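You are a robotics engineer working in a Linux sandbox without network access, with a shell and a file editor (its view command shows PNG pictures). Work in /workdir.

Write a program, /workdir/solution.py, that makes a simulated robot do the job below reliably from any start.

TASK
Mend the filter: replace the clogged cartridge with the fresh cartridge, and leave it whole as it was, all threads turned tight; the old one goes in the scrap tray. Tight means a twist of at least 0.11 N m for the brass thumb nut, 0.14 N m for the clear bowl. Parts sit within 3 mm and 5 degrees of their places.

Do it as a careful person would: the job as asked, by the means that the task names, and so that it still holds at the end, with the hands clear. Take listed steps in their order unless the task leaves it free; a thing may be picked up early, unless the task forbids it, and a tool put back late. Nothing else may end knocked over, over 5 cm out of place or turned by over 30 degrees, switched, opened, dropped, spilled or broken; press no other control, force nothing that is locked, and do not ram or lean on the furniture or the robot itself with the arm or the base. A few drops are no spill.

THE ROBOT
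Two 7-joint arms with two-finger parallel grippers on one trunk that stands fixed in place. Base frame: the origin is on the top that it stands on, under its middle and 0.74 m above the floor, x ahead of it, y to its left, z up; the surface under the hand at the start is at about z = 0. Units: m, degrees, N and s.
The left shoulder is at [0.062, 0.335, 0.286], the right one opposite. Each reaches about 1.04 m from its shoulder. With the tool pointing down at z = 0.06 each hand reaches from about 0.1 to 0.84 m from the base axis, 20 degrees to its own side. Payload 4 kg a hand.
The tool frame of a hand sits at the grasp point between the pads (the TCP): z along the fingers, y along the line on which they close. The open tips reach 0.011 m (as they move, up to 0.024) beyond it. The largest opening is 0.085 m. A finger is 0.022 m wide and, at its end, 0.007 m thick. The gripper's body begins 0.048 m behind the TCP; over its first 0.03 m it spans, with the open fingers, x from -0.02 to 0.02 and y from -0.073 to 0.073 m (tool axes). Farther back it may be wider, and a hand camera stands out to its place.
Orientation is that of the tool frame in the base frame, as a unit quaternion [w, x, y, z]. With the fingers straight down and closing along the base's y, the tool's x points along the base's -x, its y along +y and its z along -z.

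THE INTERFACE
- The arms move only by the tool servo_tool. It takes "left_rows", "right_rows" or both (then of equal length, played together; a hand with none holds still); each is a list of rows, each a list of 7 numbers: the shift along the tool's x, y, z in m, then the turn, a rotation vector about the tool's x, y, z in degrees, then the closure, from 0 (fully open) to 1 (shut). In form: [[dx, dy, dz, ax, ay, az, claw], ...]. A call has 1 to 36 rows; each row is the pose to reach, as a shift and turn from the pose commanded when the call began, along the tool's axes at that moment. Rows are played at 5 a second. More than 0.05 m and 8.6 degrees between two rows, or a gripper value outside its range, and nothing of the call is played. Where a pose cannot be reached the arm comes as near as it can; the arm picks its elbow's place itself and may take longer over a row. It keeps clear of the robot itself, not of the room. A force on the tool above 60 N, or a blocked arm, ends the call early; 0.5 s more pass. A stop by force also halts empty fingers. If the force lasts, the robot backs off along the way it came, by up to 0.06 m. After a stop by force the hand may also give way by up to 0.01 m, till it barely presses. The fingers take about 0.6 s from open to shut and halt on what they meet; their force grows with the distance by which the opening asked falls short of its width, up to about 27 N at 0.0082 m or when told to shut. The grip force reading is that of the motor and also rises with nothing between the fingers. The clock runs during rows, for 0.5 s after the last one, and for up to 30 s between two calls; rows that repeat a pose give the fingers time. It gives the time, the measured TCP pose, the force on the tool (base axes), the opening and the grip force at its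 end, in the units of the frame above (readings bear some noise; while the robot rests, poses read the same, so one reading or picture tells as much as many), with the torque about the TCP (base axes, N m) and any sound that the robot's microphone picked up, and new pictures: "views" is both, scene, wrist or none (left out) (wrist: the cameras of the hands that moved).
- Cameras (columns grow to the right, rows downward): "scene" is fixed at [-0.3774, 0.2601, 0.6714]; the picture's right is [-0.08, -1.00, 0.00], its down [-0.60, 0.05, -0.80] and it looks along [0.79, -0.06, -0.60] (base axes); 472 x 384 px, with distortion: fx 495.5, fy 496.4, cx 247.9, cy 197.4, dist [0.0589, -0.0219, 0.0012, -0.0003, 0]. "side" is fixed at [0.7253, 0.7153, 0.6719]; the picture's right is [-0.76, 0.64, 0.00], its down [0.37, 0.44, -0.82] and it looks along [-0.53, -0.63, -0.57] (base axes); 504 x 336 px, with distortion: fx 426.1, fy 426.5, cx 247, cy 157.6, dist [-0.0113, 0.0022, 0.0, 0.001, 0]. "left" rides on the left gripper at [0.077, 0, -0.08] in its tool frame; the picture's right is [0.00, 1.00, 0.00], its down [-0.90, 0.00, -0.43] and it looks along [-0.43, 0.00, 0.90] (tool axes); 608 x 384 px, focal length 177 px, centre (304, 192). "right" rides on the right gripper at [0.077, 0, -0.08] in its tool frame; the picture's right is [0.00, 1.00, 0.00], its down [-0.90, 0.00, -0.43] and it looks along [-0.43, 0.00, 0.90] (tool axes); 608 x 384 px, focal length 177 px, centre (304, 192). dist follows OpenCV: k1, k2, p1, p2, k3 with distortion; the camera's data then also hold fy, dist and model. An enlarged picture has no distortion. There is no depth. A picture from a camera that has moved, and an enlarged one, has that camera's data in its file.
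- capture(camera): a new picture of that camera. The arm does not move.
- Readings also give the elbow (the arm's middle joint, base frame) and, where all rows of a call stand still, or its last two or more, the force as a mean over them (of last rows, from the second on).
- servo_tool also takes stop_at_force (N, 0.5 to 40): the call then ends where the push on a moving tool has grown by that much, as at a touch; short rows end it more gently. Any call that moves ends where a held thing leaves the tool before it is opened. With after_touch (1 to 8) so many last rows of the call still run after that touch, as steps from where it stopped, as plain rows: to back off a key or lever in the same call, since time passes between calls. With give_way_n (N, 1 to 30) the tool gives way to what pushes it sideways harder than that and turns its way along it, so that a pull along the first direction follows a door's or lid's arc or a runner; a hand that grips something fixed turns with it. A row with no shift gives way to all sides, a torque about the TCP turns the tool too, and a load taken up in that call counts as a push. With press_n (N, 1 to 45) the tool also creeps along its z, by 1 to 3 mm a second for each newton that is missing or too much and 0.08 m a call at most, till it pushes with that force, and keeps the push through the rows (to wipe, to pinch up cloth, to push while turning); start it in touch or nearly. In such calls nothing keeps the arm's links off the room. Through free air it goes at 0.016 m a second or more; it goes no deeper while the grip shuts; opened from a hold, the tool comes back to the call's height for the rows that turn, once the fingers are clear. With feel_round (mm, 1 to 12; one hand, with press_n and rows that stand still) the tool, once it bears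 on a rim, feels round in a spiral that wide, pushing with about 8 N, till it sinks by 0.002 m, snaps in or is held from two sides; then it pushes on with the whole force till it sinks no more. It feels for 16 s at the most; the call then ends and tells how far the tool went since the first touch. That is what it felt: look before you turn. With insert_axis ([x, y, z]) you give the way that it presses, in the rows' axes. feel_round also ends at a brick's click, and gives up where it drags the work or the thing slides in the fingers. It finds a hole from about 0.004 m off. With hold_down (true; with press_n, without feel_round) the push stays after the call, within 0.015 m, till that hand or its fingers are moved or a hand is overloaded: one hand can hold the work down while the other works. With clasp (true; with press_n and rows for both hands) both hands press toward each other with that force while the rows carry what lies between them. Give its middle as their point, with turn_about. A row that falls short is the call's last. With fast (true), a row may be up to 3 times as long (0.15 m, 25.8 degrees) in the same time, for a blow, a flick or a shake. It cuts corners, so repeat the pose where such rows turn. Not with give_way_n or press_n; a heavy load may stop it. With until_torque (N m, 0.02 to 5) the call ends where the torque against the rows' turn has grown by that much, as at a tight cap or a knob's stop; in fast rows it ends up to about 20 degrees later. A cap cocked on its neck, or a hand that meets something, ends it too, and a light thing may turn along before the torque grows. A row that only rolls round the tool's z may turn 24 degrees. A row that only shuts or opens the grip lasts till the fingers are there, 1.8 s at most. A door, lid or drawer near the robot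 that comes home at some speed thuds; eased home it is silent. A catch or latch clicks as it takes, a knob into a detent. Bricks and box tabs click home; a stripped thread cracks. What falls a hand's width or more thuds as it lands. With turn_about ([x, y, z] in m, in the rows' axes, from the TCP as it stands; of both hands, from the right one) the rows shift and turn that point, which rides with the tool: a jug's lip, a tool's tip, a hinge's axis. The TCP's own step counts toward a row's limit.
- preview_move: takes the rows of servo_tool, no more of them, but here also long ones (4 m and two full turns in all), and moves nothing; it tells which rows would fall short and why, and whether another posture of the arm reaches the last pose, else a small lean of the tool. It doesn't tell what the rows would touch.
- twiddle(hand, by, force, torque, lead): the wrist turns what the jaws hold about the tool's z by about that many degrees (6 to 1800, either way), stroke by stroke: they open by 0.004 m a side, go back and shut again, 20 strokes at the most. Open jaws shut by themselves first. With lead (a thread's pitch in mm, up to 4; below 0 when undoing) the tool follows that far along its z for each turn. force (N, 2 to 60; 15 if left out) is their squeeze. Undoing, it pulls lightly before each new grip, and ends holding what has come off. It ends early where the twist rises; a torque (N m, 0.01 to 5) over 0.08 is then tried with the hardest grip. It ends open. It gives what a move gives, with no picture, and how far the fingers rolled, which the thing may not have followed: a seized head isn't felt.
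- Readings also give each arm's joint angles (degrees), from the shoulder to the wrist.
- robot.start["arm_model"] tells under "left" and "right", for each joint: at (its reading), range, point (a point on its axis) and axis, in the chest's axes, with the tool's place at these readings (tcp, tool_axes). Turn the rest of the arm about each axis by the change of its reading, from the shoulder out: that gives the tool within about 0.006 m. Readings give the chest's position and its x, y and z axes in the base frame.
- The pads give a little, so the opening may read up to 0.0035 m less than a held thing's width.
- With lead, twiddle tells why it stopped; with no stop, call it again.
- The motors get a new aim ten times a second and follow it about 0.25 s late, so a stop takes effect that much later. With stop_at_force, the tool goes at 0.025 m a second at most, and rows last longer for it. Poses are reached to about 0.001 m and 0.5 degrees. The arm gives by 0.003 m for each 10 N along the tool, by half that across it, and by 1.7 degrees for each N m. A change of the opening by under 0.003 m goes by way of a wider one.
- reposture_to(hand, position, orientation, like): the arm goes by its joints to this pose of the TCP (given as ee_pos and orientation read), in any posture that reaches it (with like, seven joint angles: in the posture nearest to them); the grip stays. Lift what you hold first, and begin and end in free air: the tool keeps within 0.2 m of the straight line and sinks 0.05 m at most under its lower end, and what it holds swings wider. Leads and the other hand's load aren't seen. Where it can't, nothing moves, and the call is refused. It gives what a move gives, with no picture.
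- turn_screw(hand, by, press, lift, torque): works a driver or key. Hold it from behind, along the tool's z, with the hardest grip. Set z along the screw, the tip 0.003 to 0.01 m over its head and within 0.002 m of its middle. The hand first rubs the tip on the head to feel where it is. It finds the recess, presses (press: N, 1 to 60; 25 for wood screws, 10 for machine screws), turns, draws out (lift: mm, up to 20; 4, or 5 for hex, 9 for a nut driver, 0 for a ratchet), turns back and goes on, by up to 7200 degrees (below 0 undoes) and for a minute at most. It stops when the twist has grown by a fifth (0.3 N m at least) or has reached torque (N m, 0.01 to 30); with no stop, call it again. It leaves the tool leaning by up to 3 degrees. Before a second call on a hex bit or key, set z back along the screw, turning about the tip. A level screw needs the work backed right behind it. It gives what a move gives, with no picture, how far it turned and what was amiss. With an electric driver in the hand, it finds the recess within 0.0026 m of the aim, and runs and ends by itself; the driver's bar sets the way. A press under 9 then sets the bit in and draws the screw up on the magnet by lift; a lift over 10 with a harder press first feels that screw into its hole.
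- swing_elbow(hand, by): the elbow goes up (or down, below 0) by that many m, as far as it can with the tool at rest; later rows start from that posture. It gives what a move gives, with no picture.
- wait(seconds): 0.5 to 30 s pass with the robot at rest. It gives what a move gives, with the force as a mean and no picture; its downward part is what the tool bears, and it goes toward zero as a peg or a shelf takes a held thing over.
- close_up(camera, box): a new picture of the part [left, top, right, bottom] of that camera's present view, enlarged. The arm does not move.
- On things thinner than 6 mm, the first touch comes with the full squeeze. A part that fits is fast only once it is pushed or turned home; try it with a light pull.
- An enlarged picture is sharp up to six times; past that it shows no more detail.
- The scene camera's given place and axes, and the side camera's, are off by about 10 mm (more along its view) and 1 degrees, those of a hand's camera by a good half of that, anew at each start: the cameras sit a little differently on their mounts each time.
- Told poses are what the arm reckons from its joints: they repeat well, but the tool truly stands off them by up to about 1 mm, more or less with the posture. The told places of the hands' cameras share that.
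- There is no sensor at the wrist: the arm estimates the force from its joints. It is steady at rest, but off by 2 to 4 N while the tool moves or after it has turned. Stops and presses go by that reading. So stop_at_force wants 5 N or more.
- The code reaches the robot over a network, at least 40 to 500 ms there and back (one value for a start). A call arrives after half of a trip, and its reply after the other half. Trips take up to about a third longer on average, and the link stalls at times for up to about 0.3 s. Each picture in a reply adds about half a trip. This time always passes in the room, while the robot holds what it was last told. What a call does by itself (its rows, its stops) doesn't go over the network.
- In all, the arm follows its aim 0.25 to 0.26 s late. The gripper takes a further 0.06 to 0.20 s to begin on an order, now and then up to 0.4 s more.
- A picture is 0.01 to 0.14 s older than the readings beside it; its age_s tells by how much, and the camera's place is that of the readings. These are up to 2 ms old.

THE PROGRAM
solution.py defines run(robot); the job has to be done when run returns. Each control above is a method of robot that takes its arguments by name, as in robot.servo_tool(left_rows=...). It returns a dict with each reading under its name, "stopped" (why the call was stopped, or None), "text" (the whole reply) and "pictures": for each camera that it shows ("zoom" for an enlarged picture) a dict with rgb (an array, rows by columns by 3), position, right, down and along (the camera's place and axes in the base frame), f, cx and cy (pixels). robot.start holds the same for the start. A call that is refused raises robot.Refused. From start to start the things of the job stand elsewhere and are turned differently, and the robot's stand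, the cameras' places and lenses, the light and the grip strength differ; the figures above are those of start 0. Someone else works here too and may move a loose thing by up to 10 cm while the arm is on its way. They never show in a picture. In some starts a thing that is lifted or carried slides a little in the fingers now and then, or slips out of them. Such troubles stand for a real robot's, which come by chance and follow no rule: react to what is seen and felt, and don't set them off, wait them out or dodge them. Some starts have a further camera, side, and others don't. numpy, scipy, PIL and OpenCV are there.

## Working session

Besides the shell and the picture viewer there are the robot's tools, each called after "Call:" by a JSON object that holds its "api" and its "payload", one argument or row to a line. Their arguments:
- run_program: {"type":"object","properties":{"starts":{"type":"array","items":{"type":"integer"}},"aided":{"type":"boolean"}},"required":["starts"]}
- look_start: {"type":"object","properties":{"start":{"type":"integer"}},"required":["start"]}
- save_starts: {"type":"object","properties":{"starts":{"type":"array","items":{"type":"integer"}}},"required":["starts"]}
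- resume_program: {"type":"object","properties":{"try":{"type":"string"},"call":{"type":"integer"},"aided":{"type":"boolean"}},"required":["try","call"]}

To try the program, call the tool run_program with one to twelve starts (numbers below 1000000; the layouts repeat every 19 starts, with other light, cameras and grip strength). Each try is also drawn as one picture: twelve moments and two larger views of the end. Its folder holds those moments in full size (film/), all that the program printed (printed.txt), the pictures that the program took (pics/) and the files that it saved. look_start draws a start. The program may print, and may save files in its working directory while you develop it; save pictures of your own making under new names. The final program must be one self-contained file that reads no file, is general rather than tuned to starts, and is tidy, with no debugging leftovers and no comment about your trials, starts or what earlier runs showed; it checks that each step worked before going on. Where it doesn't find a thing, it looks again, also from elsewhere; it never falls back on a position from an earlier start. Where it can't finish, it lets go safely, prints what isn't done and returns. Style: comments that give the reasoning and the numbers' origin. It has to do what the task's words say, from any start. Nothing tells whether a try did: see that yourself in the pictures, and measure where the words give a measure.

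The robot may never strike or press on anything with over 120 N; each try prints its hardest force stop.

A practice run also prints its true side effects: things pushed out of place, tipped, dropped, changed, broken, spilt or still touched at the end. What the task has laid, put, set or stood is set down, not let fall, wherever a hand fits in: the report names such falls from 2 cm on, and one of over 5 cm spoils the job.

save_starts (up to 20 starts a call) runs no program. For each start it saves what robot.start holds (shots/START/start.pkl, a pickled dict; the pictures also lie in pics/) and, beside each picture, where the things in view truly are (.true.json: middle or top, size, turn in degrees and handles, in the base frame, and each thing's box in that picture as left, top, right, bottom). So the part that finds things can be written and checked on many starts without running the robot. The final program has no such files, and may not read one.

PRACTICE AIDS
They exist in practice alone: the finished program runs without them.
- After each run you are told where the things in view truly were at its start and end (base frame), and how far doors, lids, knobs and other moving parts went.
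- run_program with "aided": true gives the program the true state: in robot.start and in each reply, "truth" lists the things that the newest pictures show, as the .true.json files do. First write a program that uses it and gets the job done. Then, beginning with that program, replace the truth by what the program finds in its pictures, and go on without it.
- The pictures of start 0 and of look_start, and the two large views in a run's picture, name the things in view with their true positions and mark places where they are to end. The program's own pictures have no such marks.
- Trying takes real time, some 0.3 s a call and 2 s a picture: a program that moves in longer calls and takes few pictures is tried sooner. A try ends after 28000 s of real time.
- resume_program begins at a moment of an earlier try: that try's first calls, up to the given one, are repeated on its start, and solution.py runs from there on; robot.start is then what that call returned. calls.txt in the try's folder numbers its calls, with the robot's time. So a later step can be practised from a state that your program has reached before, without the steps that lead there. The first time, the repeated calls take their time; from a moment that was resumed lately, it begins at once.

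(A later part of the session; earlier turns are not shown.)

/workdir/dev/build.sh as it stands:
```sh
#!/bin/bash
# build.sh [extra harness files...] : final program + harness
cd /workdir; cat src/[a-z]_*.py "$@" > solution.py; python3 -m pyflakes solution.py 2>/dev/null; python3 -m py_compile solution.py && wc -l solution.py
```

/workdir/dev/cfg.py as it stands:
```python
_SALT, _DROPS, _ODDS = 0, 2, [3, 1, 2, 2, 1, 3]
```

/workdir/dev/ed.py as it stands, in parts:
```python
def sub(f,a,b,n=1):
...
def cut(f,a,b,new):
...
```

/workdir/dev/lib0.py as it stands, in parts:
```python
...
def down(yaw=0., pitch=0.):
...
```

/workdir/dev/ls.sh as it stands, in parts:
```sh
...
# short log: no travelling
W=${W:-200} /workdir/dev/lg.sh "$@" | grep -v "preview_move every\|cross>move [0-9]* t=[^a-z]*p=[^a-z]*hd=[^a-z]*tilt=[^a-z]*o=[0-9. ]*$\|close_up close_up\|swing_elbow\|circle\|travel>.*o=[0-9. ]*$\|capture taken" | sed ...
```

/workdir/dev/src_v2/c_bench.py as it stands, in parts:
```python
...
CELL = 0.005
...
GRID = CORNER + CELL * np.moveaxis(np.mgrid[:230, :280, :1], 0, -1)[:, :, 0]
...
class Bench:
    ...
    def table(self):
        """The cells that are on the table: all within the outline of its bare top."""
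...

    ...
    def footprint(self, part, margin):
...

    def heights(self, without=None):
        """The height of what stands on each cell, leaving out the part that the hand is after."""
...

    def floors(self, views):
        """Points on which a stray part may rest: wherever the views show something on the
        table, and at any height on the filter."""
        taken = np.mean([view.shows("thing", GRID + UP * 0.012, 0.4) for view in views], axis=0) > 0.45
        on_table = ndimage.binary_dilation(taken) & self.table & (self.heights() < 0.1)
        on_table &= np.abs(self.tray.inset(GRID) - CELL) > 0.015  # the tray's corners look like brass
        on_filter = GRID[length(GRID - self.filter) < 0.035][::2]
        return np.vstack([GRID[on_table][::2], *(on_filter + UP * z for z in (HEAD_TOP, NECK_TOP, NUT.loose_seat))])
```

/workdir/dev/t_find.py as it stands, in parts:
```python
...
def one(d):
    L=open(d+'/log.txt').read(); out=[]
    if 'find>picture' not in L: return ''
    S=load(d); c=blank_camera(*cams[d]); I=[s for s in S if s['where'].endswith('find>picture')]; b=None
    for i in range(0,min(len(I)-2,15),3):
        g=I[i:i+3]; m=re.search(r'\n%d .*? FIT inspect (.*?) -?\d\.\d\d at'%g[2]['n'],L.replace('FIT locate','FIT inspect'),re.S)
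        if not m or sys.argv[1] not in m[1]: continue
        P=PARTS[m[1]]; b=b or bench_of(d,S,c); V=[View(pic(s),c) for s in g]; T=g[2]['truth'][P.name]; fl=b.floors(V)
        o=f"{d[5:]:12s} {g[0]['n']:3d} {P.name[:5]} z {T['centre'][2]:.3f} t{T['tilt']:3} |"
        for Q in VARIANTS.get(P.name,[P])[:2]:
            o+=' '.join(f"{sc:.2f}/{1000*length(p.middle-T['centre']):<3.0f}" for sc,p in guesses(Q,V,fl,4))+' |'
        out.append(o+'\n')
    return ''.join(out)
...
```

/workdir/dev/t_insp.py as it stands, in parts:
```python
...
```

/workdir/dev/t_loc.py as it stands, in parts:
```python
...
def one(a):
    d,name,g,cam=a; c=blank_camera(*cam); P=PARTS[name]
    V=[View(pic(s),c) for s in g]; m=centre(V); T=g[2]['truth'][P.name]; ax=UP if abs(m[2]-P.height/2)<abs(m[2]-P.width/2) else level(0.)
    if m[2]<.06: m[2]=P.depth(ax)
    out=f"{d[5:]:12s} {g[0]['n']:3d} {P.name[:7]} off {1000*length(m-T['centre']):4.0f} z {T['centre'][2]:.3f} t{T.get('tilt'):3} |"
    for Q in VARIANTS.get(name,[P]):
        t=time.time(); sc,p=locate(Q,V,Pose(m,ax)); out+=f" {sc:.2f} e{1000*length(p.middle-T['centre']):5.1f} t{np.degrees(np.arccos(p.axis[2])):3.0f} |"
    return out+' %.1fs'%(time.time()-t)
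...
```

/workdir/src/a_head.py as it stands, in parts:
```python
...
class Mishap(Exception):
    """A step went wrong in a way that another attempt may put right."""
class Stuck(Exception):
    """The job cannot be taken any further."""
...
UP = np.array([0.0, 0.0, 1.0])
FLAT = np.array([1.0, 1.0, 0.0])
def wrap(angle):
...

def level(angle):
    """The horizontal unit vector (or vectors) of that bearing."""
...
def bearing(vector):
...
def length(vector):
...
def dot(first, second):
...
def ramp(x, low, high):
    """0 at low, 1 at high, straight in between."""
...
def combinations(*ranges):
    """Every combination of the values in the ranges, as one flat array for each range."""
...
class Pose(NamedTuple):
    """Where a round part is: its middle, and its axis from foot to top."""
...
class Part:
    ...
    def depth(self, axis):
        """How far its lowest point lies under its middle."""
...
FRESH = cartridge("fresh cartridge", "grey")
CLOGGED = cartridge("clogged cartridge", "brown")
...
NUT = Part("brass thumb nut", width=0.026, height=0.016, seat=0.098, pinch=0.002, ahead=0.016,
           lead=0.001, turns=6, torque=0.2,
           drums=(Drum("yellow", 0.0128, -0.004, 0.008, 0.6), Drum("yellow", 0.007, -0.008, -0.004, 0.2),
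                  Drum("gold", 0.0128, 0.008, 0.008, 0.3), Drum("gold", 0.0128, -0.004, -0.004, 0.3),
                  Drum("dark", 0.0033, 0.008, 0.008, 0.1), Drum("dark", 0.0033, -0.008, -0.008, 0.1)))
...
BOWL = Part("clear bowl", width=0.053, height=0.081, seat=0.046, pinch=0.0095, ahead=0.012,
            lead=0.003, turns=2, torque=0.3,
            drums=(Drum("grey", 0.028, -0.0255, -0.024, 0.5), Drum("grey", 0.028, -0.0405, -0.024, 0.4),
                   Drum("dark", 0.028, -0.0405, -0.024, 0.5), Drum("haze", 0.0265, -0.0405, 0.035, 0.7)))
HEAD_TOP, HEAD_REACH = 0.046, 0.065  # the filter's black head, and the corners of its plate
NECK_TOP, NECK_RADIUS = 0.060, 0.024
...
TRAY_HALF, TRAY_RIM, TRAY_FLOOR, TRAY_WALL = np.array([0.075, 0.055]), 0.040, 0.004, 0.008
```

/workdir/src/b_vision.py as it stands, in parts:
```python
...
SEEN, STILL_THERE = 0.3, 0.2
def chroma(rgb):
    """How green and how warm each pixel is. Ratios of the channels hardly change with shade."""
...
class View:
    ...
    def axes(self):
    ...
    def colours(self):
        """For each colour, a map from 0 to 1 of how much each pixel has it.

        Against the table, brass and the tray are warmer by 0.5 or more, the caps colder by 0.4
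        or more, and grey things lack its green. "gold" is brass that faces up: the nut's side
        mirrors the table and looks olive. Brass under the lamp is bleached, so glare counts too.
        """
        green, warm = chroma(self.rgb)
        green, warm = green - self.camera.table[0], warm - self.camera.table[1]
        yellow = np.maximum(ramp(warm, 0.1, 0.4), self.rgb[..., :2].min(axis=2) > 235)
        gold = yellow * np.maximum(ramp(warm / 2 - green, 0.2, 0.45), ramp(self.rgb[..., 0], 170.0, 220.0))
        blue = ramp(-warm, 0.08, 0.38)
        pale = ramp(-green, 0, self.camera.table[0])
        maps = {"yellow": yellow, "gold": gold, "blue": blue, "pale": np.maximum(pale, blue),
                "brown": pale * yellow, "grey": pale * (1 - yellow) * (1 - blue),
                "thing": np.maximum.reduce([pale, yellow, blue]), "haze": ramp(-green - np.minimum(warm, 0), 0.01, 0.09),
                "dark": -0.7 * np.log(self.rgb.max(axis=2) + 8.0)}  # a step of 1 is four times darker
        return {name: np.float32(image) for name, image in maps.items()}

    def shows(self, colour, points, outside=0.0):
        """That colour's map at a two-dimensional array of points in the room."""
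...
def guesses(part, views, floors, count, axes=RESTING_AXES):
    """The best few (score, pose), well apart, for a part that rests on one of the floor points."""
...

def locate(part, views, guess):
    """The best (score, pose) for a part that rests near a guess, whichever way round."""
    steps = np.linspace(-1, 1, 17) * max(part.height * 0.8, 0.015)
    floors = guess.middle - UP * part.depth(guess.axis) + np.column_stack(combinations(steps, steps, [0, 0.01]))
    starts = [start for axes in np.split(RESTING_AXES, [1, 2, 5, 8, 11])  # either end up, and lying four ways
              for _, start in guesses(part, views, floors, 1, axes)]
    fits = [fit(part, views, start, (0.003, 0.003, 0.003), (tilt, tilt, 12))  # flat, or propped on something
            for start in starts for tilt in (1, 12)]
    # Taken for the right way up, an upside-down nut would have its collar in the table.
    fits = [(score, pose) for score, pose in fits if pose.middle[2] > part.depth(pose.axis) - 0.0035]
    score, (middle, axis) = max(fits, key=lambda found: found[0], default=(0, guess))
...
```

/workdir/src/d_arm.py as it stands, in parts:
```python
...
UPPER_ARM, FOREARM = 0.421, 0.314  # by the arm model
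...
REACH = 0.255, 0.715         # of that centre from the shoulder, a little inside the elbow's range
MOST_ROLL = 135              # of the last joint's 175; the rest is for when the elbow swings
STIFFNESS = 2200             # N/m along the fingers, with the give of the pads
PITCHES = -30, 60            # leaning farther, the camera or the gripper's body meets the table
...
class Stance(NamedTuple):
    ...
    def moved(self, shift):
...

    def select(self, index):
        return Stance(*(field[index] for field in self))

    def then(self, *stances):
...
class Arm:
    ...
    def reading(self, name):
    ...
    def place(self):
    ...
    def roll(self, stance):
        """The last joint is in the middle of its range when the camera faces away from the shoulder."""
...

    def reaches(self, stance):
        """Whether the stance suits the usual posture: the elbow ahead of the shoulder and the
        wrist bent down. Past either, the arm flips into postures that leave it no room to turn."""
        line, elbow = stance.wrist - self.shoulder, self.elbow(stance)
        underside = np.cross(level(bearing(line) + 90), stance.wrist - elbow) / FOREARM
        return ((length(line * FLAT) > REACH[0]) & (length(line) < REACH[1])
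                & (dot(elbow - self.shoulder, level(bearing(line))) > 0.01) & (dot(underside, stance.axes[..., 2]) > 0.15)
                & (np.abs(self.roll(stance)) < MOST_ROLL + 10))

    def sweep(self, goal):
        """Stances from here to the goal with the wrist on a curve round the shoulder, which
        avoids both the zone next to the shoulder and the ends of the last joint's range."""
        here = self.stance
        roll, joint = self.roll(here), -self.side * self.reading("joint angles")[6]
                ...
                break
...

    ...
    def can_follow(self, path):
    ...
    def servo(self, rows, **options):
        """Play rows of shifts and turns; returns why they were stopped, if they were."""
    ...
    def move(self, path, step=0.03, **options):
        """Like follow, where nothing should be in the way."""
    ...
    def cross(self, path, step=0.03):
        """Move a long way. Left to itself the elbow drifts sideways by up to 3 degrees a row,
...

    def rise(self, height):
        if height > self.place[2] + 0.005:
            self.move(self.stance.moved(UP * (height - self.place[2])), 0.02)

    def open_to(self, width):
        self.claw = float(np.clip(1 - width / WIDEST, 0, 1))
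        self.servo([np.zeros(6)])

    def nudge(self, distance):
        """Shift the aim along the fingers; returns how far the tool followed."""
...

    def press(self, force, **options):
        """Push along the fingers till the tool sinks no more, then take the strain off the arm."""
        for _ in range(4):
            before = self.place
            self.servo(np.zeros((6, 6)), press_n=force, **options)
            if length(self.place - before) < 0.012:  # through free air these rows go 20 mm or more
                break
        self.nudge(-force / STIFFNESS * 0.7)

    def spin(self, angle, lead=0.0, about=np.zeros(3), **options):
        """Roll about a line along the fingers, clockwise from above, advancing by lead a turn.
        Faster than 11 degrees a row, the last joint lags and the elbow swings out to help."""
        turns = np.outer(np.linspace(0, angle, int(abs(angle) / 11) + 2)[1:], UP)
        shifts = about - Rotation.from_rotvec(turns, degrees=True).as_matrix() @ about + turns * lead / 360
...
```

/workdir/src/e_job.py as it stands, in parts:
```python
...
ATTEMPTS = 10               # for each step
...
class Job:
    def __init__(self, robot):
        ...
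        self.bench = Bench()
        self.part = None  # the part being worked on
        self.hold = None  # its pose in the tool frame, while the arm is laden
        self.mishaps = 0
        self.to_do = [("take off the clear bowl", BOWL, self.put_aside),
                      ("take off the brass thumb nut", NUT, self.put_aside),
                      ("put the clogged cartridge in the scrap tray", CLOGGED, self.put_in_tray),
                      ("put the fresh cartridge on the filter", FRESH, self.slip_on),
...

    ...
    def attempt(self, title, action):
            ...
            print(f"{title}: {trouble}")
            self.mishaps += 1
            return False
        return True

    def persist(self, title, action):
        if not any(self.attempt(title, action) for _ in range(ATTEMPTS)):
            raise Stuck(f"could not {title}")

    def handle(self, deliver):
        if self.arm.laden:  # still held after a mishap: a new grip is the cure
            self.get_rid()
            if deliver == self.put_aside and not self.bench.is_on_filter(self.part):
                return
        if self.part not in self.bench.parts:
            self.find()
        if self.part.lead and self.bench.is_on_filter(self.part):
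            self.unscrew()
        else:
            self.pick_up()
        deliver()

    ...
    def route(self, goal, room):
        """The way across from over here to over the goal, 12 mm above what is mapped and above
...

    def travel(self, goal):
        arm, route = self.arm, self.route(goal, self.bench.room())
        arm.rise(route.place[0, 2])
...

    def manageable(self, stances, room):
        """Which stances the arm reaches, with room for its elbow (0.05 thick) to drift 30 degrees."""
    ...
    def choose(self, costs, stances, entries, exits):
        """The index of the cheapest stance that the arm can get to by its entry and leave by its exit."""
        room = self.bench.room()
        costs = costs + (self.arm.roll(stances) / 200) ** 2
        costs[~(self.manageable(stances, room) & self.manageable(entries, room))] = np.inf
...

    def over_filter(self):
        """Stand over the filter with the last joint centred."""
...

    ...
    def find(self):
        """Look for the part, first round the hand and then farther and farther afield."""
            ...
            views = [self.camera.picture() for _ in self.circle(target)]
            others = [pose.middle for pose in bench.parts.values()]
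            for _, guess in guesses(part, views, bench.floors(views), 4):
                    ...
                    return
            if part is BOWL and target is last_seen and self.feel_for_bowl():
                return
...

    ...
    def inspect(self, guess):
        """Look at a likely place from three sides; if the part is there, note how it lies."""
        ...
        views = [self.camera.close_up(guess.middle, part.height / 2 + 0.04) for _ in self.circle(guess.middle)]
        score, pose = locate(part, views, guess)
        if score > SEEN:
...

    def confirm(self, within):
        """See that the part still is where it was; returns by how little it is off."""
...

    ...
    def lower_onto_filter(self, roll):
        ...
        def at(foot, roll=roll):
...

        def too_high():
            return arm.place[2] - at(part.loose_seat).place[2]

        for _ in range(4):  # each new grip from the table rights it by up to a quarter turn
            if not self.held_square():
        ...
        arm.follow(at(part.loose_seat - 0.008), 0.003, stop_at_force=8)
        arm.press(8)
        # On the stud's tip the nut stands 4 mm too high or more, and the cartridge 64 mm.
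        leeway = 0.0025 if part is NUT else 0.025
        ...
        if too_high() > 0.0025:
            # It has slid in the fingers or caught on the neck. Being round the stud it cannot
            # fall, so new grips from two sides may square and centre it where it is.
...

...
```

```bash
cd /workdir; cp -r src dev/src_v3a; cat > /tmp/e1.py <<'EOF'
import sys; sys.path.insert(0,'/workdir/dev')
from ed import *
# 1. press
cut('d_arm.py','    def press(self, force','    def spin(self','''    def press(self, force, **options):
        """Push along the fingers till the tool sinks no more, then take the strain off the arm.
        Returns the height that it sank to."""
        for _ in range(4):
            before = self.place
            self.servo(np.zeros((6, 6)), press_n=force, **options)
            if length(self.place - before) < 0.012:  # through free air these rows go 20 mm or more
                break
        lowest = self.place[2]
        self.nudge(-force / STIFFNESS * 0.7)
        return lowest

''')
sub('e_job.py','''        def too_high():
            return arm.place[2] - at(part.loose_seat).place[2]

''','')
cut('e_job.py','''        arm.press(8)
''','''            # It has slid in the fingers or caught''','''        too_high = arm.press(8) - at(part.loose_seat).place[2]
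        # On the stud's tip the nut stands 4 mm too high or more, and the cartridge 64 mm.
        leeway = 0.0025 if part is NUT else 0.025
        if too_high > leeway:
            too_high = arm.press(8, feel_round=4) - at(part.loose_seat).place[2]
        if too_high > leeway:
            raise Mishap("it does not go down onto the filter")
        if too_high > 0.0025:
''')
# 2. reaches
cut('d_arm.py','    def reaches(self','    def sweep(self','''    def reaches(self, stance):
        """Whether the stance suits the usual posture: the elbow ahead of the shoulder and the
        wrist bent down. Past either, the arm flips into postures that leave it no room to turn."""
        line, elbow = stance.wrist - self.shoulder, self.elbow(stance)
        forearm = (stance.wrist - elbow) / FOREARM
        underside = np.cross(level(bearing(line) + 90), forearm)
        x, y, z = (dot(forearm, stance.axes[..., i]) for i in range(3))  # these give the last two joints
        return ((length(line * FLAT) > REACH[0]) & (length(line) < REACH[1])
                & (dot(elbow - self.shoulder, level(bearing(line))) > 0.01) & (dot(underside, stance.axes[..., 2]) > 0.15)
                & (z > np.cos(np.radians(MOST_BEND))) & (np.abs(np.degrees(np.arctan2(y, x))) < MOST_ROLL + 10)
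                & (np.abs(self.roll(stance)) < MOST_ROLL + 10))

''')
sub('d_arm.py','''STIFFNESS = 2200 ''','''MOST_BEND = 110              # of the wrist's 118
STIFFNESS = 2200 ''')
# 3. rise
cut('d_arm.py','    def rise(self','    def open_to(self','''    def rise(self, height):
        """Go straight up. The higher the wrist, the less the hand can lean; it straightens as it must."""
        if height > self.place[2] + 0.005:
            top = self.stance.moved(UP * (height - self.place[2]))
            tops = [top._replace(pitch=pitch) for pitch in np.linspace(top.pitch, 0, 7)]
            self.move(next(filter(self.reaches, tops), top), 0.02)

''')
sub('d_arm.py','''    def select(self, index):''','''    def resembles(self, other):
        return ((length(self.place - other.place) < 0.06) & (np.abs(self.pitch - other.pitch) < 8)
                & (np.abs(wrap(self.heading - other.heading)) < 25))

    def select(self, index):''')
sub('e_job.py','''    def travel(self, goal):
        arm, route''','''    def lift_off(self):
        """Bring a leaning hand up into the open before its way is planned, since it may straighten."""
        if abs(self.arm.stance.pitch) > 15:
            self.arm.rise(self.route(self.arm.stance, self.bench.room()).place[0, 2])

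    def travel(self, goal):
        self.lift_off()
        arm, route''')
cut('e_job.py','''        room = self.bench.room()
        costs = costs + (self.arm.roll''','    def over_filter','''        self.lift_off()
        room = self.bench.room()
        costs = costs + (self.arm.roll(stances) / 200) ** 2 + sum(map(stances.resembles, self.unlucky))
        costs[~(self.manageable(stances, room) & self.manageable(entries, room))] = np.inf
        for _ in range(40):
            best = costs.argmin()
            if np.isinf(costs[best]):
                break
            stance, entry = stances.select(best), entries.select(best)
            if self.arm.can_follow(self.route(entry, room).then(entry, stance, exits.select(best))):
                self.chosen = [stance]
                return best
            costs[stances.resembles(stance)] = np.inf
        raise Mishap("the arm cannot get there")

''')
sub('e_job.py','''        self.part = None  # the part being worked on
        self.hold = None  # its pose in the tool frame, while the arm is laden
        self.mishaps = 0
''','''        self.part = None   # the part being worked on
        self.hold = None   # its pose in the tool frame, while the arm is laden
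        self.mishaps = 0   # in the present step
        self.chosen = []   # the stance chosen last
        self.unlucky = []  # those after which a mishap came; the next attempt prefers others
''')
cut('e_job.py','''            self.mishaps += 1
''','''        if self.arm.laden:  # still held''','''            self.mishaps += 1
            self.unlucky += self.chosen
            return False
        return True

    def persist(self, title, action):
        self.mishaps, self.chosen, self.unlucky = 0, [], []
        while not self.attempt(title, action):
            if self.mishaps == ATTEMPTS:
                raise Stuck(f"could not {title}")

    def handle(self, deliver):
''')
sub('e_job.py','''            self.find()
        if self.part.lead and''','''            self.find()
        in_tray = self.bench.tray.inset(self.bench.parts[self.part].middle) > TRAY_WALL
        if deliver == self.put_in_tray and in_tray and self.mishaps > ATTEMPTS / 2:
            print("The clogged cartridge fell into the tray, and lies where the fingers cannot set it down anew.")
            return
        if self.part.lead and''')
# 4. floors
cut('c_bench.py','    def floors(self',None,'''    def floors(self, views):
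        """Three sets of points on which a stray part may rest: wherever the views show something
        unknown on the table, anywhere in the tray, and at any height on the filter."""
        vacant = self.table & (self.heights() < 0.1)
        for part in self.parts:
            vacant &= ~self.footprint(part, CELL)
        taken = np.mean([view.shows("thing", GRID + UP * 0.012, 0.4) for view in views], axis=0) > 0.45
        inset = self.tray.inset(GRID)
        on_table = GRID[vacant & ndimage.binary_dilation(taken) & (inset < -0.01)][::2]
        in_tray = GRID[vacant & (inset > 0.02)][::2] + UP * TRAY_FLOOR
        on_filter = GRID[length(GRID - self.filter) < 0.035][::2]
        return on_table, in_tray, np.vstack([on_filter + UP * z for z in (HEAD_TOP, NECK_TOP, NUT.loose_seat)])

''')
cut('e_job.py','''            others = [pose.middle''','''            if part is BOWL and target''','''            likely = [guess for floors, count in zip(bench.floors(views), (3, 1, 1))
                      for guess in guesses(part, views, floors, count)]
            if any(self.inspect(guess) for _, guess in sorted(likely, key=lambda guess: -guess[0])):
                return
''')
cut('e_job.py','''        score, pose = locate(part, views, guess)''','    def confirm(self','''        score, pose = locate(part, views, guess, self.bench.parts.values())
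        if score > SEEN:
            self.bench.parts[which_cartridge(views, pose) if part in (FRESH, CLOGGED) else part] = pose
        return part in self.bench.parts

''')
cut('b_vision.py','''

def locate(''','''    starts = [start for axes''','''
def locate(part, views, guess, others):
    """The best (score, pose) for a part that rests near a guess, whichever way round, and not
    where other parts are."""
    steps = np.linspace(-1, 1, 17) * max(part.height * 0.8, 0.015)
    floors = guess.middle - UP * part.depth(guess.axis) + np.column_stack(combinations(steps, steps, [0, 0.01]))
    for other in others:
        floors = floors[length(floors + UP * part.width / 2 - other.middle) > 0.025]
''')
open('/workdir/src/b_vision.py','a').write('''

def which_cartridge(views, pose):
    """The two have like caps, so they are told apart by the pleats that face the camera."""
    warmth = []
    for view in views:
        toward = np.cross(np.cross(pose.axis, view.eye - pose.middle), pose.axis)
        pleats = pose.middle + toward / length(toward) * FRESH.width / 2 + np.outer([-0.012, 0, 0.012], pose.axis)
        warmth.append(view.shows("yellow", pleats[None]).mean())
    return CLOGGED if np.median(warmth) > 0.5 else FRESH

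''')
cut('b_vision.py','''        Against the table, brass and''','''        return {name: np.float32''','''        Against the table, brass, the tray and dirty pleats are warmer by 0.5 or more, and the caps
        colder by 0.4 or more. "pale" things lack its green, which the yellow tray does not. Through
        glass it is about 0.05 less green and colder: "haze". "gold" is brass that faces up: the nut's
        side mirrors the table and looks olive. Brass under the lamp is bleached, so glare counts too.
        """
        green, warm = chroma(self.rgb)
        green, warm = green - self.camera.table[0], warm - self.camera.table[1]
        yellow = np.maximum(ramp(warm, 0.1, 0.4), self.rgb[..., :2].min(axis=2) > 235)
        blue = ramp(-warm, 0.08, 0.38)
        pale = ramp(-green, 0, self.camera.table[0])
        maps = {"yellow": yellow,
                "gold": yellow * np.maximum(ramp(warm / 2 - green, 0.2, 0.45), ramp(self.rgb[..., 0], 170.0, 220.0)),
                "blue": blue,
                "pale": np.maximum(pale, blue),
                "brown": pale * yellow,
                "grey": pale * (1 - yellow) * (1 - blue),
                "haze": ramp(-green - np.minimum(warm, 0), 0.01, 0.09),
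                "thing": np.maximum.reduce([pale, yellow, blue]),
                "dark": -0.7 * np.log(self.rgb.max(axis=2) + 8.0)}  # a step of 1 is four times darker
''')
sub('/workdir/dev/t_loc.py','locate(Q,V,Pose(m,ax))','locate(Q,V,Pose(m,ax),[])')
EOF
python3 /tmp/e1.py && dev/build.sh dev/spy.py dev/stress.py dev/cfg.py; grep -n "FIT inspect" dev/*.py; grep -h "lower_onto_filter>press" runs/015_*/log.txt runs/016_*/log.txt | sed 's/.*lower_onto_filter>//; s/ hd=.*F=/ F=/; s/ gf=.*//' | head -70
```

```text
1515 solution.py
dev/t_find.py:22:        g=I[i:i+3]; m=re.search(r'\n%d .*? FIT inspect (.*?) -?\d\.\d\d at'%g[2]['n'],L.replace('FIT locate','FIT inspect'),re.S)
dev/t_insp.py:13:                g=I[i:i+3]; m=re.search(r'\n%d [^\n]*\n +FIT inspect (.*?) -?\d\.\d\d at'%g[2]['n'],L)
press 6 {'press_n': 8} t=349.6 p=[0.2229, 0.074, 0.0967] F=[-0.6, -1.2, 7.1] o=0.0333
press>nudge 1  t=350.4 p=[0.2228, 0.074, 0.0966] F=[-0.4, 0.1, 2.9] o=0.0333
press 6 {'press_n': 8} t=381.7 p=[0.2227, 0.0738, 0.1297] F=[2.2, 0.1, 6.9] o=0.0256
press>nudge 1  t=382.6 p=[0.2227, 0.0738, 0.1297] F=[2.2, 1.0, 3.1] o=0.0256
press 6 {'press_n': 8} t=555.1 p=[0.2231, 0.074, 0.1143] F=[-1.9, -0.1, 5.8] o=0.0528
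press>nudge 1  t=555.9 p=[0.2231, 0.074, 0.1143] F=[-0.6, 1.2, 2.1] o=0.0528
press 6 {'press_n': 8} t=340.3 p=[0.224, 0.0738, 0.0958] F=[-0.7, -0.7, 6.5] o=0.0328
press>nudge 1  t=341.2 p=[0.224, 0.0738, 0.0958] F=[-0.2, 0.5, 2.5] o=0.0328
press 6 {'press_n': 8} t=375.9 p=[0.2228, 0.0742, 0.1303] F=[-1.1, -0.5, 5.9] o=0.0256
press>nudge 1  t=376.8 p=[0.2228, 0.0742, 0.1303] F=[-0.7, 1.2, 2.0] o=0.0256
press 6 {'press_n': 8} t=640.2 p=[0.2228, 0.0746, 0.1139] F=[-0.2, -4.2, 8.9] o=0.0532
press>nudge 1  t=641.1 p=[0.2228, 0.0745, 0.1139] F=[0.2, -2.3, 2.4] o=0.0532
press 6 {'press_n': 8} t=329.7 p=[0.2228, 0.0742, 0.0961] F=[-1.7, 0.1, 7.4] o=0.0332
press>nudge 1  t=330.6 p=[0.2228, 0.0742, 0.0962] F=[-0.5, 1.5, 2.9] o=0.0332
press 6 {'press_n': 8} t=363.6 p=[0.2235, 0.0743, 0.1296] F=[0.8, -2.1, 7.7] o=0.0252
press>nudge 1  t=364.5 p=[0.2235, 0.0743, 0.1296] F=[1.7, 0.0, 1.7] o=0.0252
press 6 {'press_n': 8} t=544.3 p=[0.2229, 0.0744, 0.1143] F=[-1.7, 0.8, 6.6] o=0.0528
press>nudge 1  t=545.2 p=[0.2229, 0.0744, 0.1143] F=[-1.3, 2.4, 2.3] o=0.0528
press 6 {'press_n': 8} t=337.1 p=[0.2047, 0.1096, 0.0964] F=[-0.3, -0.6, 8.1] o=0.0335
press>nudge 1  t=337.9 p=[0.2044, 0.1094, 0.0964] F=[0.2, 1.5, 2.7] o=0.0335
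press 6 {'press_n': 8} t=366.3 p=[0.2057, 0.1106, 0.1307] F=[-1.5, -1.3, 7.2] o=0.026
press>nudge 1  t=367.1 p=[0.2057, 0.1106, 0.1307] F=[-1.2, -0.2, 3.1] o=0.026
press 6 {'press_n': 8} t=590.4 p=[0.2052, 0.1104, 0.115] F=[0.5, 1.2, 8.2] o=0.0536
press>nudge 1  t=591.2 p=[0.2052, 0.1104, 0.1151] F=[1.0, 3.5, 2.2] o=0.0536
press 6 {'press_n': 8} t=310.9 p=[0.3051, 0.1113, 0.0964] F=[-2.8, -1.2, 8.0] o=0.0336
press>nudge 1  t=311.7 p=[0.3051, 0.1113, 0.0964] F=[-2.4, -0.1, 4.1] o=0.0336
press 6 {'press_n': 8} t=341.5 p=[0.3038, 0.1098, 0.1293] F=[-2.1, -5.0, 7.7] o=0.0256
press>nudge 1  t=342.3 p=[0.3038, 0.1098, 0.1293] F=[-1.3, -3.6, 1.9] o=0.0256
press 6 {'press_n': 8} t=511.0 p=[0.3046, 0.11, 0.1181] F=[-2.7, -3.9, 8.2] o=0.0516
press>nudge 1  t=511.8 p=[0.3046, 0.11, 0.1181] F=[-1.9, -1.9, 2.5] o=0.0516
press 6 {'press_n': 8, 'feel_round': 4} t=528.8 p=[0.3047, 0.1099, 0.1171] F=[-0.7, -2.6, 5.1] o=0.0516
press>nudge 1  t=529.6 p=[0.3047, 0.1099, 0.1171] F=[0.0, -1.4, 1.4] o=0.0516
press 6 {'press_n': 8} t=348.7 p=[0.3047, 0.1092, 0.0965] F=[2.2, -2.3, 7.1] o=0.034
press>nudge 1  t=349.6 p=[0.3047, 0.1091, 0.0965] F=[2.8, -1.4, 3.3] o=0.034
press 6 {'press_n': 8} t=441.9 p=[0.3053, 0.1102, 0.1296] F=[-2.5, -3.2, 6.8] o=0.026
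press>nudge 1  t=442.9 p=[0.3053, 0.1102, 0.1296] F=[-1.6, -1.9, 3.3] o=0.0256
press 6 {'press_n': 8} t=625.0 p=[0.3044, 0.1097, 0.1146] F=[0.5, -1.9, 8.0] o=0.0516
press>nudge 1  t=626.0 p=[0.3044, 0.1097, 0.1146] F=[1.1, -0.3, 2.4] o=0.0516
press 6 {'press_n': 8} t=325.5 p=[0.3058, 0.1103, 0.0959] F=[-1.3, -2.9, 7.6] o=0.034
press>nudge 1  t=326.4 p=[0.3058, 0.1104, 0.0959] F=[0.2, -1.4, 3.8] o=0.034
press 6 {'press_n': 8} t=358.6 p=[0.3048, 0.1097, 0.1296] F=[-0.7, -1.1, 7.6] o=0.026
press>nudge 1  t=359.6 p=[0.3048, 0.1097, 0.1296] F=[0.1, 0.0, 4.2] o=0.026
press 6 {'press_n': 8} t=548.7 p=[0.3059, 0.1101, 0.1148] F=[-1.2, -2.1, 6.7] o=0.0515
press>nudge 1  t=549.6 p=[0.3059, 0.1101, 0.1148] F=[-0.5, -1.2, 3.1] o=0.0515
press 6 {'press_n': 8} t=312.4 p=[0.2227, 0.0748, 0.0965] F=[-0.2, -2.2, 7.1] o=0.0329
press>nudge 1  t=313.2 p=[0.2227, 0.0748, 0.0965] F=[0.4, -1.1, 3.0] o=0.0329
press 6 {'press_n': 8} t=343.1 p=[0.2209, 0.0747, 0.1341] F=[-1.1, -1.8, 8.6] o=0.0259
press>nudge 1  t=343.9 p=[0.2209, 0.0747, 0.1342] F=[-0.4, -0.5, 2.5] o=0.0259
press 6 {'press_n': 8, 'feel_round': 4} t=354.4 p=[0.2216, 0.0727, 0.1283] F=[-0.8, 0.7, 0.1] o=0.0255
press>nudge 1  t=355.3 p=[0.2218, 0.0727, 0.1318] F=[-0.7, -0.6, -2.1] o=0.0255
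press 6 {'press_n': 8} t=526.9 p=[0.2208, 0.0728, 0.1152] F=[-1.2, -4.9, 6.3] o=0.0522
press>nudge 1  t=527.7 p=[0.2208, 0.0728, 0.1152] F=[-0.7, -3.6, 1.9] o=0.0522
press 6 {'press_n': 8} t=351.5 p=[0.2241, 0.0764, 0.096] F=[-1.0, -1.5, 7.9] o=0.0327
press>nudge 1  t=352.3 p=[0.2243, 0.0767, 0.096] F=[-0.2, -0.5, 4.0] o=0.0327
press 6 {'press_n': 8} t=383.1 p=[0.2214, 0.0743, 0.1289] F=[0.3, -2.5, 7.7] o=0.0257
press>nudge 1  t=384.0 p=[0.2214, 0.0743, 0.1289] F=[1.3, -0.8, 2.0] o=0.0257
press 6 {'press_n': 8} t=635.1 p=[0.2221, 0.0746, 0.1144] F=[-2.1, -5.2, 6.9] o=0.0537
press>nudge 1  t=635.9 p=[0.2222, 0.0746, 0.1144] F=[-1.9, -4.0, 2.8] o=0.0537
press 6 {'press_n': 8} t=392.6 p=[0.3062, 0.1117, 0.0967] F=[1.2, -0.6, 8.2] o=0.034
press>nudge 1  t=393.8 p=[0.3066, 0.1114, 0.0967] F=[2.6, 0.4, 2.7] o=0.034
press 6 {'press_n': 8} t=433.3 p=[0.3043, 0.1097, 0.1297] F=[-3.5, -4.2, 8.4] o=0.0255
press>nudge 1  t=434.5 p=[0.3043, 0.1097, 0.1297] F=[-2.7, -2.6, 2.9] o=0.0255
press 6 {'press_n': 8} t=629.8 p=[0.3055, 0.1104, 0.1204] F=[-2.7, -2.1, 6.8] o=0.0514
press>nudge 1  t=631.0 p=[0.3055, 0.1103, 0.1205] F=[-1.9, -1.0, 3.1] o=0.0514
press 6 {'press_n': 8, 'feel_round': 4} t=638.6 p=[0.3052, 0.1074, 0.1214] F=[-1.2, 0.4, 0.4] o=0.0514
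press>nudge 1  t=639.9 p=[0.3051, 0.1067, 0.1235] F=[-1.6, -0.4, -1.2] o=0.0514
press 6 {'press_n': 8} t=711.2 p=[0.3045, 0.1096, 0.117] F=[-2.3, -3.8, 7.8] o=0.0533
press>nudge 1  t=712.4 p=[0.3045, 0.1096, 0.117] F=[-1.9, -2.8, 4.1] o=0.0533
press 6 {'press_n': 8, 'feel_round': 4} t=730.0 p=[0.305, 0.1097, 0.1159] F=[-2.0, -2.1, 9.9] o=0.0536
press>nudge 1  t=731.1 p=[0.305, 0.1097, 0.1159] F=[-1.4, -0.9, 6.4] o=0.0536
```

```bash
cd /workdir; cat > /tmp/e2.py <<'EOF'
import sys; sys.path.insert(0,'/workdir/dev')
from ed import *
sub('d_arm.py','''        lowest = self.place[2]
        self.nudge(-force / STIFFNESS * 0.7)
''','''        lowest, strain = self.place[2], np.clip(-self.reading("force") @ self.axes[:, 2], 0, force)
        self.nudge(-0.8 * strain / STIFFNESS)
''')
sub('e_job.py','''        score, pose = locate(part, views, guess, self.bench.parts.values())
''','''        score, pose = locate(part, views, guess, [] if part is BOWL else self.bench.parts.values())  # it may cover them
''')
sub('/workdir/dev/t_find.py',"for sc,p in guesses(Q,V,fl,4))","for f,n in zip(fl,(3,1,1)) for sc,p in guesses(Q,V,f,n))")
sub('/workdir/dev/t_insp.py',"g[2]['n'],L)","g[2]['n'],L.replace('FIT locate','FIT inspect').replace('FIT <listcomp>','FIT inspect'))")
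sub('/workdir/dev/t_find.py',"L.replace('FIT locate','FIT inspect')","L.replace('FIT locate','FIT inspect')")
EOF
python3 /tmp/e2.py; dev/build.sh dev/spy.py dev/stress.py dev/cfg.py; cat dev/variants.py; python3 --version; OMP_NUM_THREADS=1 timeout 550 python3 dev/t_find.py "" 016
```

```text
1515 solution.py
D=Drum
VARIANTS={}
Python 3.13.15
016_start0    72 clear z 0.027 t 91 |0.97/2   0.38/195 0.34/107 0.20/162 0.28/131 |
016_start0   199 clogg z 0.021 t 90 |0.36/381 0.29/232 0.25/343 0.28/6   0.15/287 |
016_start0   256 clogg z 0.021 t 90 |0.46/378 0.33/347 0.29/234 0.06/15  0.16/265 |
016_start0   316 clogg z 0.021 t 90 |0.49/376 0.31/234 0.24/347 0.09/6   0.11/287 |
016_start0   376 clogg z 0.021 t 90 |0.55/381 0.27/234 0.20/343 0.15/7   0.17/269 |
016_start1   142 clogg z 0.030 t  0 |0.50/357 0.25/314 0.24/276 0.46/4   0.15/258 |
016_start1   198 clogg z 0.030 t  0 |0.50/360 0.34/276 0.29/167 0.22/7   0.15/197 |
016_start1   258 clogg z 0.030 t  0 |0.52/360 0.29/167 0.26/280 0.38/4   0.10/256 |
016_start1   303 clogg z 0.030 t  0 |0.55/360 0.24/170 0.20/276 0.25/7   0.19/200 |
016_start1   359 clogg z 0.030 t  0 |0.50/360 0.31/164 0.29/280 0.47/4   0.16/243 |
016_start10   69 clear z 0.041 t  0 |0.91/6   0.36/142 0.36/196 0.12/233 0.32/134 |
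016_start10  205 fresh z 0.017 t 90 |0.52/4   0.32/117 0.31/102 0.22/264 0.16/133 |
016_start11  142 clogg z 0.026 t  0 |0.49/5   0.46/388 0.31/59  0.01/94  0.12/150 |
016_start11  209 fresh z 0.026 t  0 |0.52/2   0.31/121 0.28/238 0.27/429 0.14/202 |
016_start11  286 brass z 0.008 t  0 |0.76/4   0.19/285 0.17/208 0.13/189 0.07/192 |
016_start13   67 clear z 0.041 t  0 |0.78/5   0.42/114 0.39/154 0.03/316 0.29/145 |
016_start13  197 fresh z 0.026 t  0 |0.50/4   0.31/138 0.29/251 0.31/440 0.15/224 |
016_start13  243 fresh z 0.017 t 90 |0.50/3   0.32/135 0.29/222 0.44/393 0.20/154 |
016_start17  119 brass z 0.011 t167 |0.76/4   0.22/309 0.20/294 0.02/154 0.27/73  |
016_start17  188 clogg z 0.017 t 90 |0.48/2   0.44/97  0.29/131 0.00/266 0.14/106 |
016_start17  238 clogg z 0.017 t 90 |0.49/184 0.41/3   0.25/34  0.01/86  0.10/151 |
016_start17  278 clogg z 0.017 t 90 |0.44/165 0.39/2   0.29/80  0.00/95  0.13/136 |
016_start17  321 clogg z 0.017 t 90 |0.50/188 0.38/4   0.30/174 0.01/121 0.15/205 |
016_start2   120 brass z 0.008 t180 |0.75/4   0.26/131 0.21/146 0.09/189 0.33/104 |
016_start2   222 fresh z 0.017 t 90 |0.68/1   0.30/263 0.28/371 0.55/548 0.17/329 |
016_start2   400 brass z 0.008 t  0 |0.78/4   0.15/273 0.14/600 0.13/481 0.05/270 |
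016_start3   121 brass z 0.013 t 90 |0.67/6   0.26/219 0.24/536 0.03/372 0.40/196 |
016_start3   222 clogg z 0.016 t 90 |0.50/4   0.31/159 0.26/103 0.01/304 0.14/175 |
016_start3   290 fresh z 0.026 t  0 |0.54/2   0.27/159 0.27/202 0.19/363 0.13/170 |
016_start5    66 clear z 0.027 t 91 |0.76/4   0.63/61  0.38/300 0.09/291 0.25/273 |
016_start5   115 clear z 0.027 t 91 |0.84/6   0.35/259 0.34/379 0.11/325 0.25/255 |
016_start5   162 clear z 0.027 t 91 |0.72/9   0.42/258 0.39/225 0.08/400 0.32/278 |
016_start5   211 clear z 0.027 t 91 |0.73/11  0.44/258 0.40/433 0.09/400 0.30/278 |
016_start5   259 clear z 0.027 t 91 |0.74/11  0.42/258 0.41/225 0.06/400 0.31/278 |
016_start6   168 fresh z 0.026 t  0 |0.50/4   0.27/271 0.27/157 0.14/451 0.14/190 |
016_start6   232 brass z 0.008 t  0 |0.83/3   0.17/145 0.16/182 0.14/159 0.07/151 |
016_start6   278 brass z 0.008 t180 |0.82/4   0.23/283 0.16/239 0.13/163 0.03/192 |
016_start8    66 clear z 0.027 t 91 |0.78/4   0.41/62  0.38/133 0.13/226 0.29/109 |
016_start8   306 clear z 0.041 t  0 |0.79/6   0.36/129 0.34/165 0.15/245 0.25/125 |
016_start9    66 clear z 0.093 t  0 |0.31/93  0.29/65  0.27/68  0.06/206 0.41/7   |
016_start9   266 clogg z 0.072 t  0 |0.48/202 0.32/82  0.27/83  0.00/231 0.50/1   |
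016_start9   352 brass z 0.008 t  0 |0.77/1   0.25/400 0.23/378 0.13/317 0.02/148 |
016_start9   388 brass z 0.008 t  0 |0.84/2   0.31/305 0.18/322 0.16/211 0.05/122 |
016_start9   490 clear z 0.027 t 91 |0.80/4   0.42/58  0.41/171 0.32/434 0.29/200 |
```

```bash
cd /workdir; echo '_SALT, _DROPS, _ODDS = 1, 2, [3, 1, 2, 2, 1, 3]' > dev/cfg.py; dev/build.sh dev/spy.py dev/stress.py dev/cfg.py
```

```text
1515 solution.py
```

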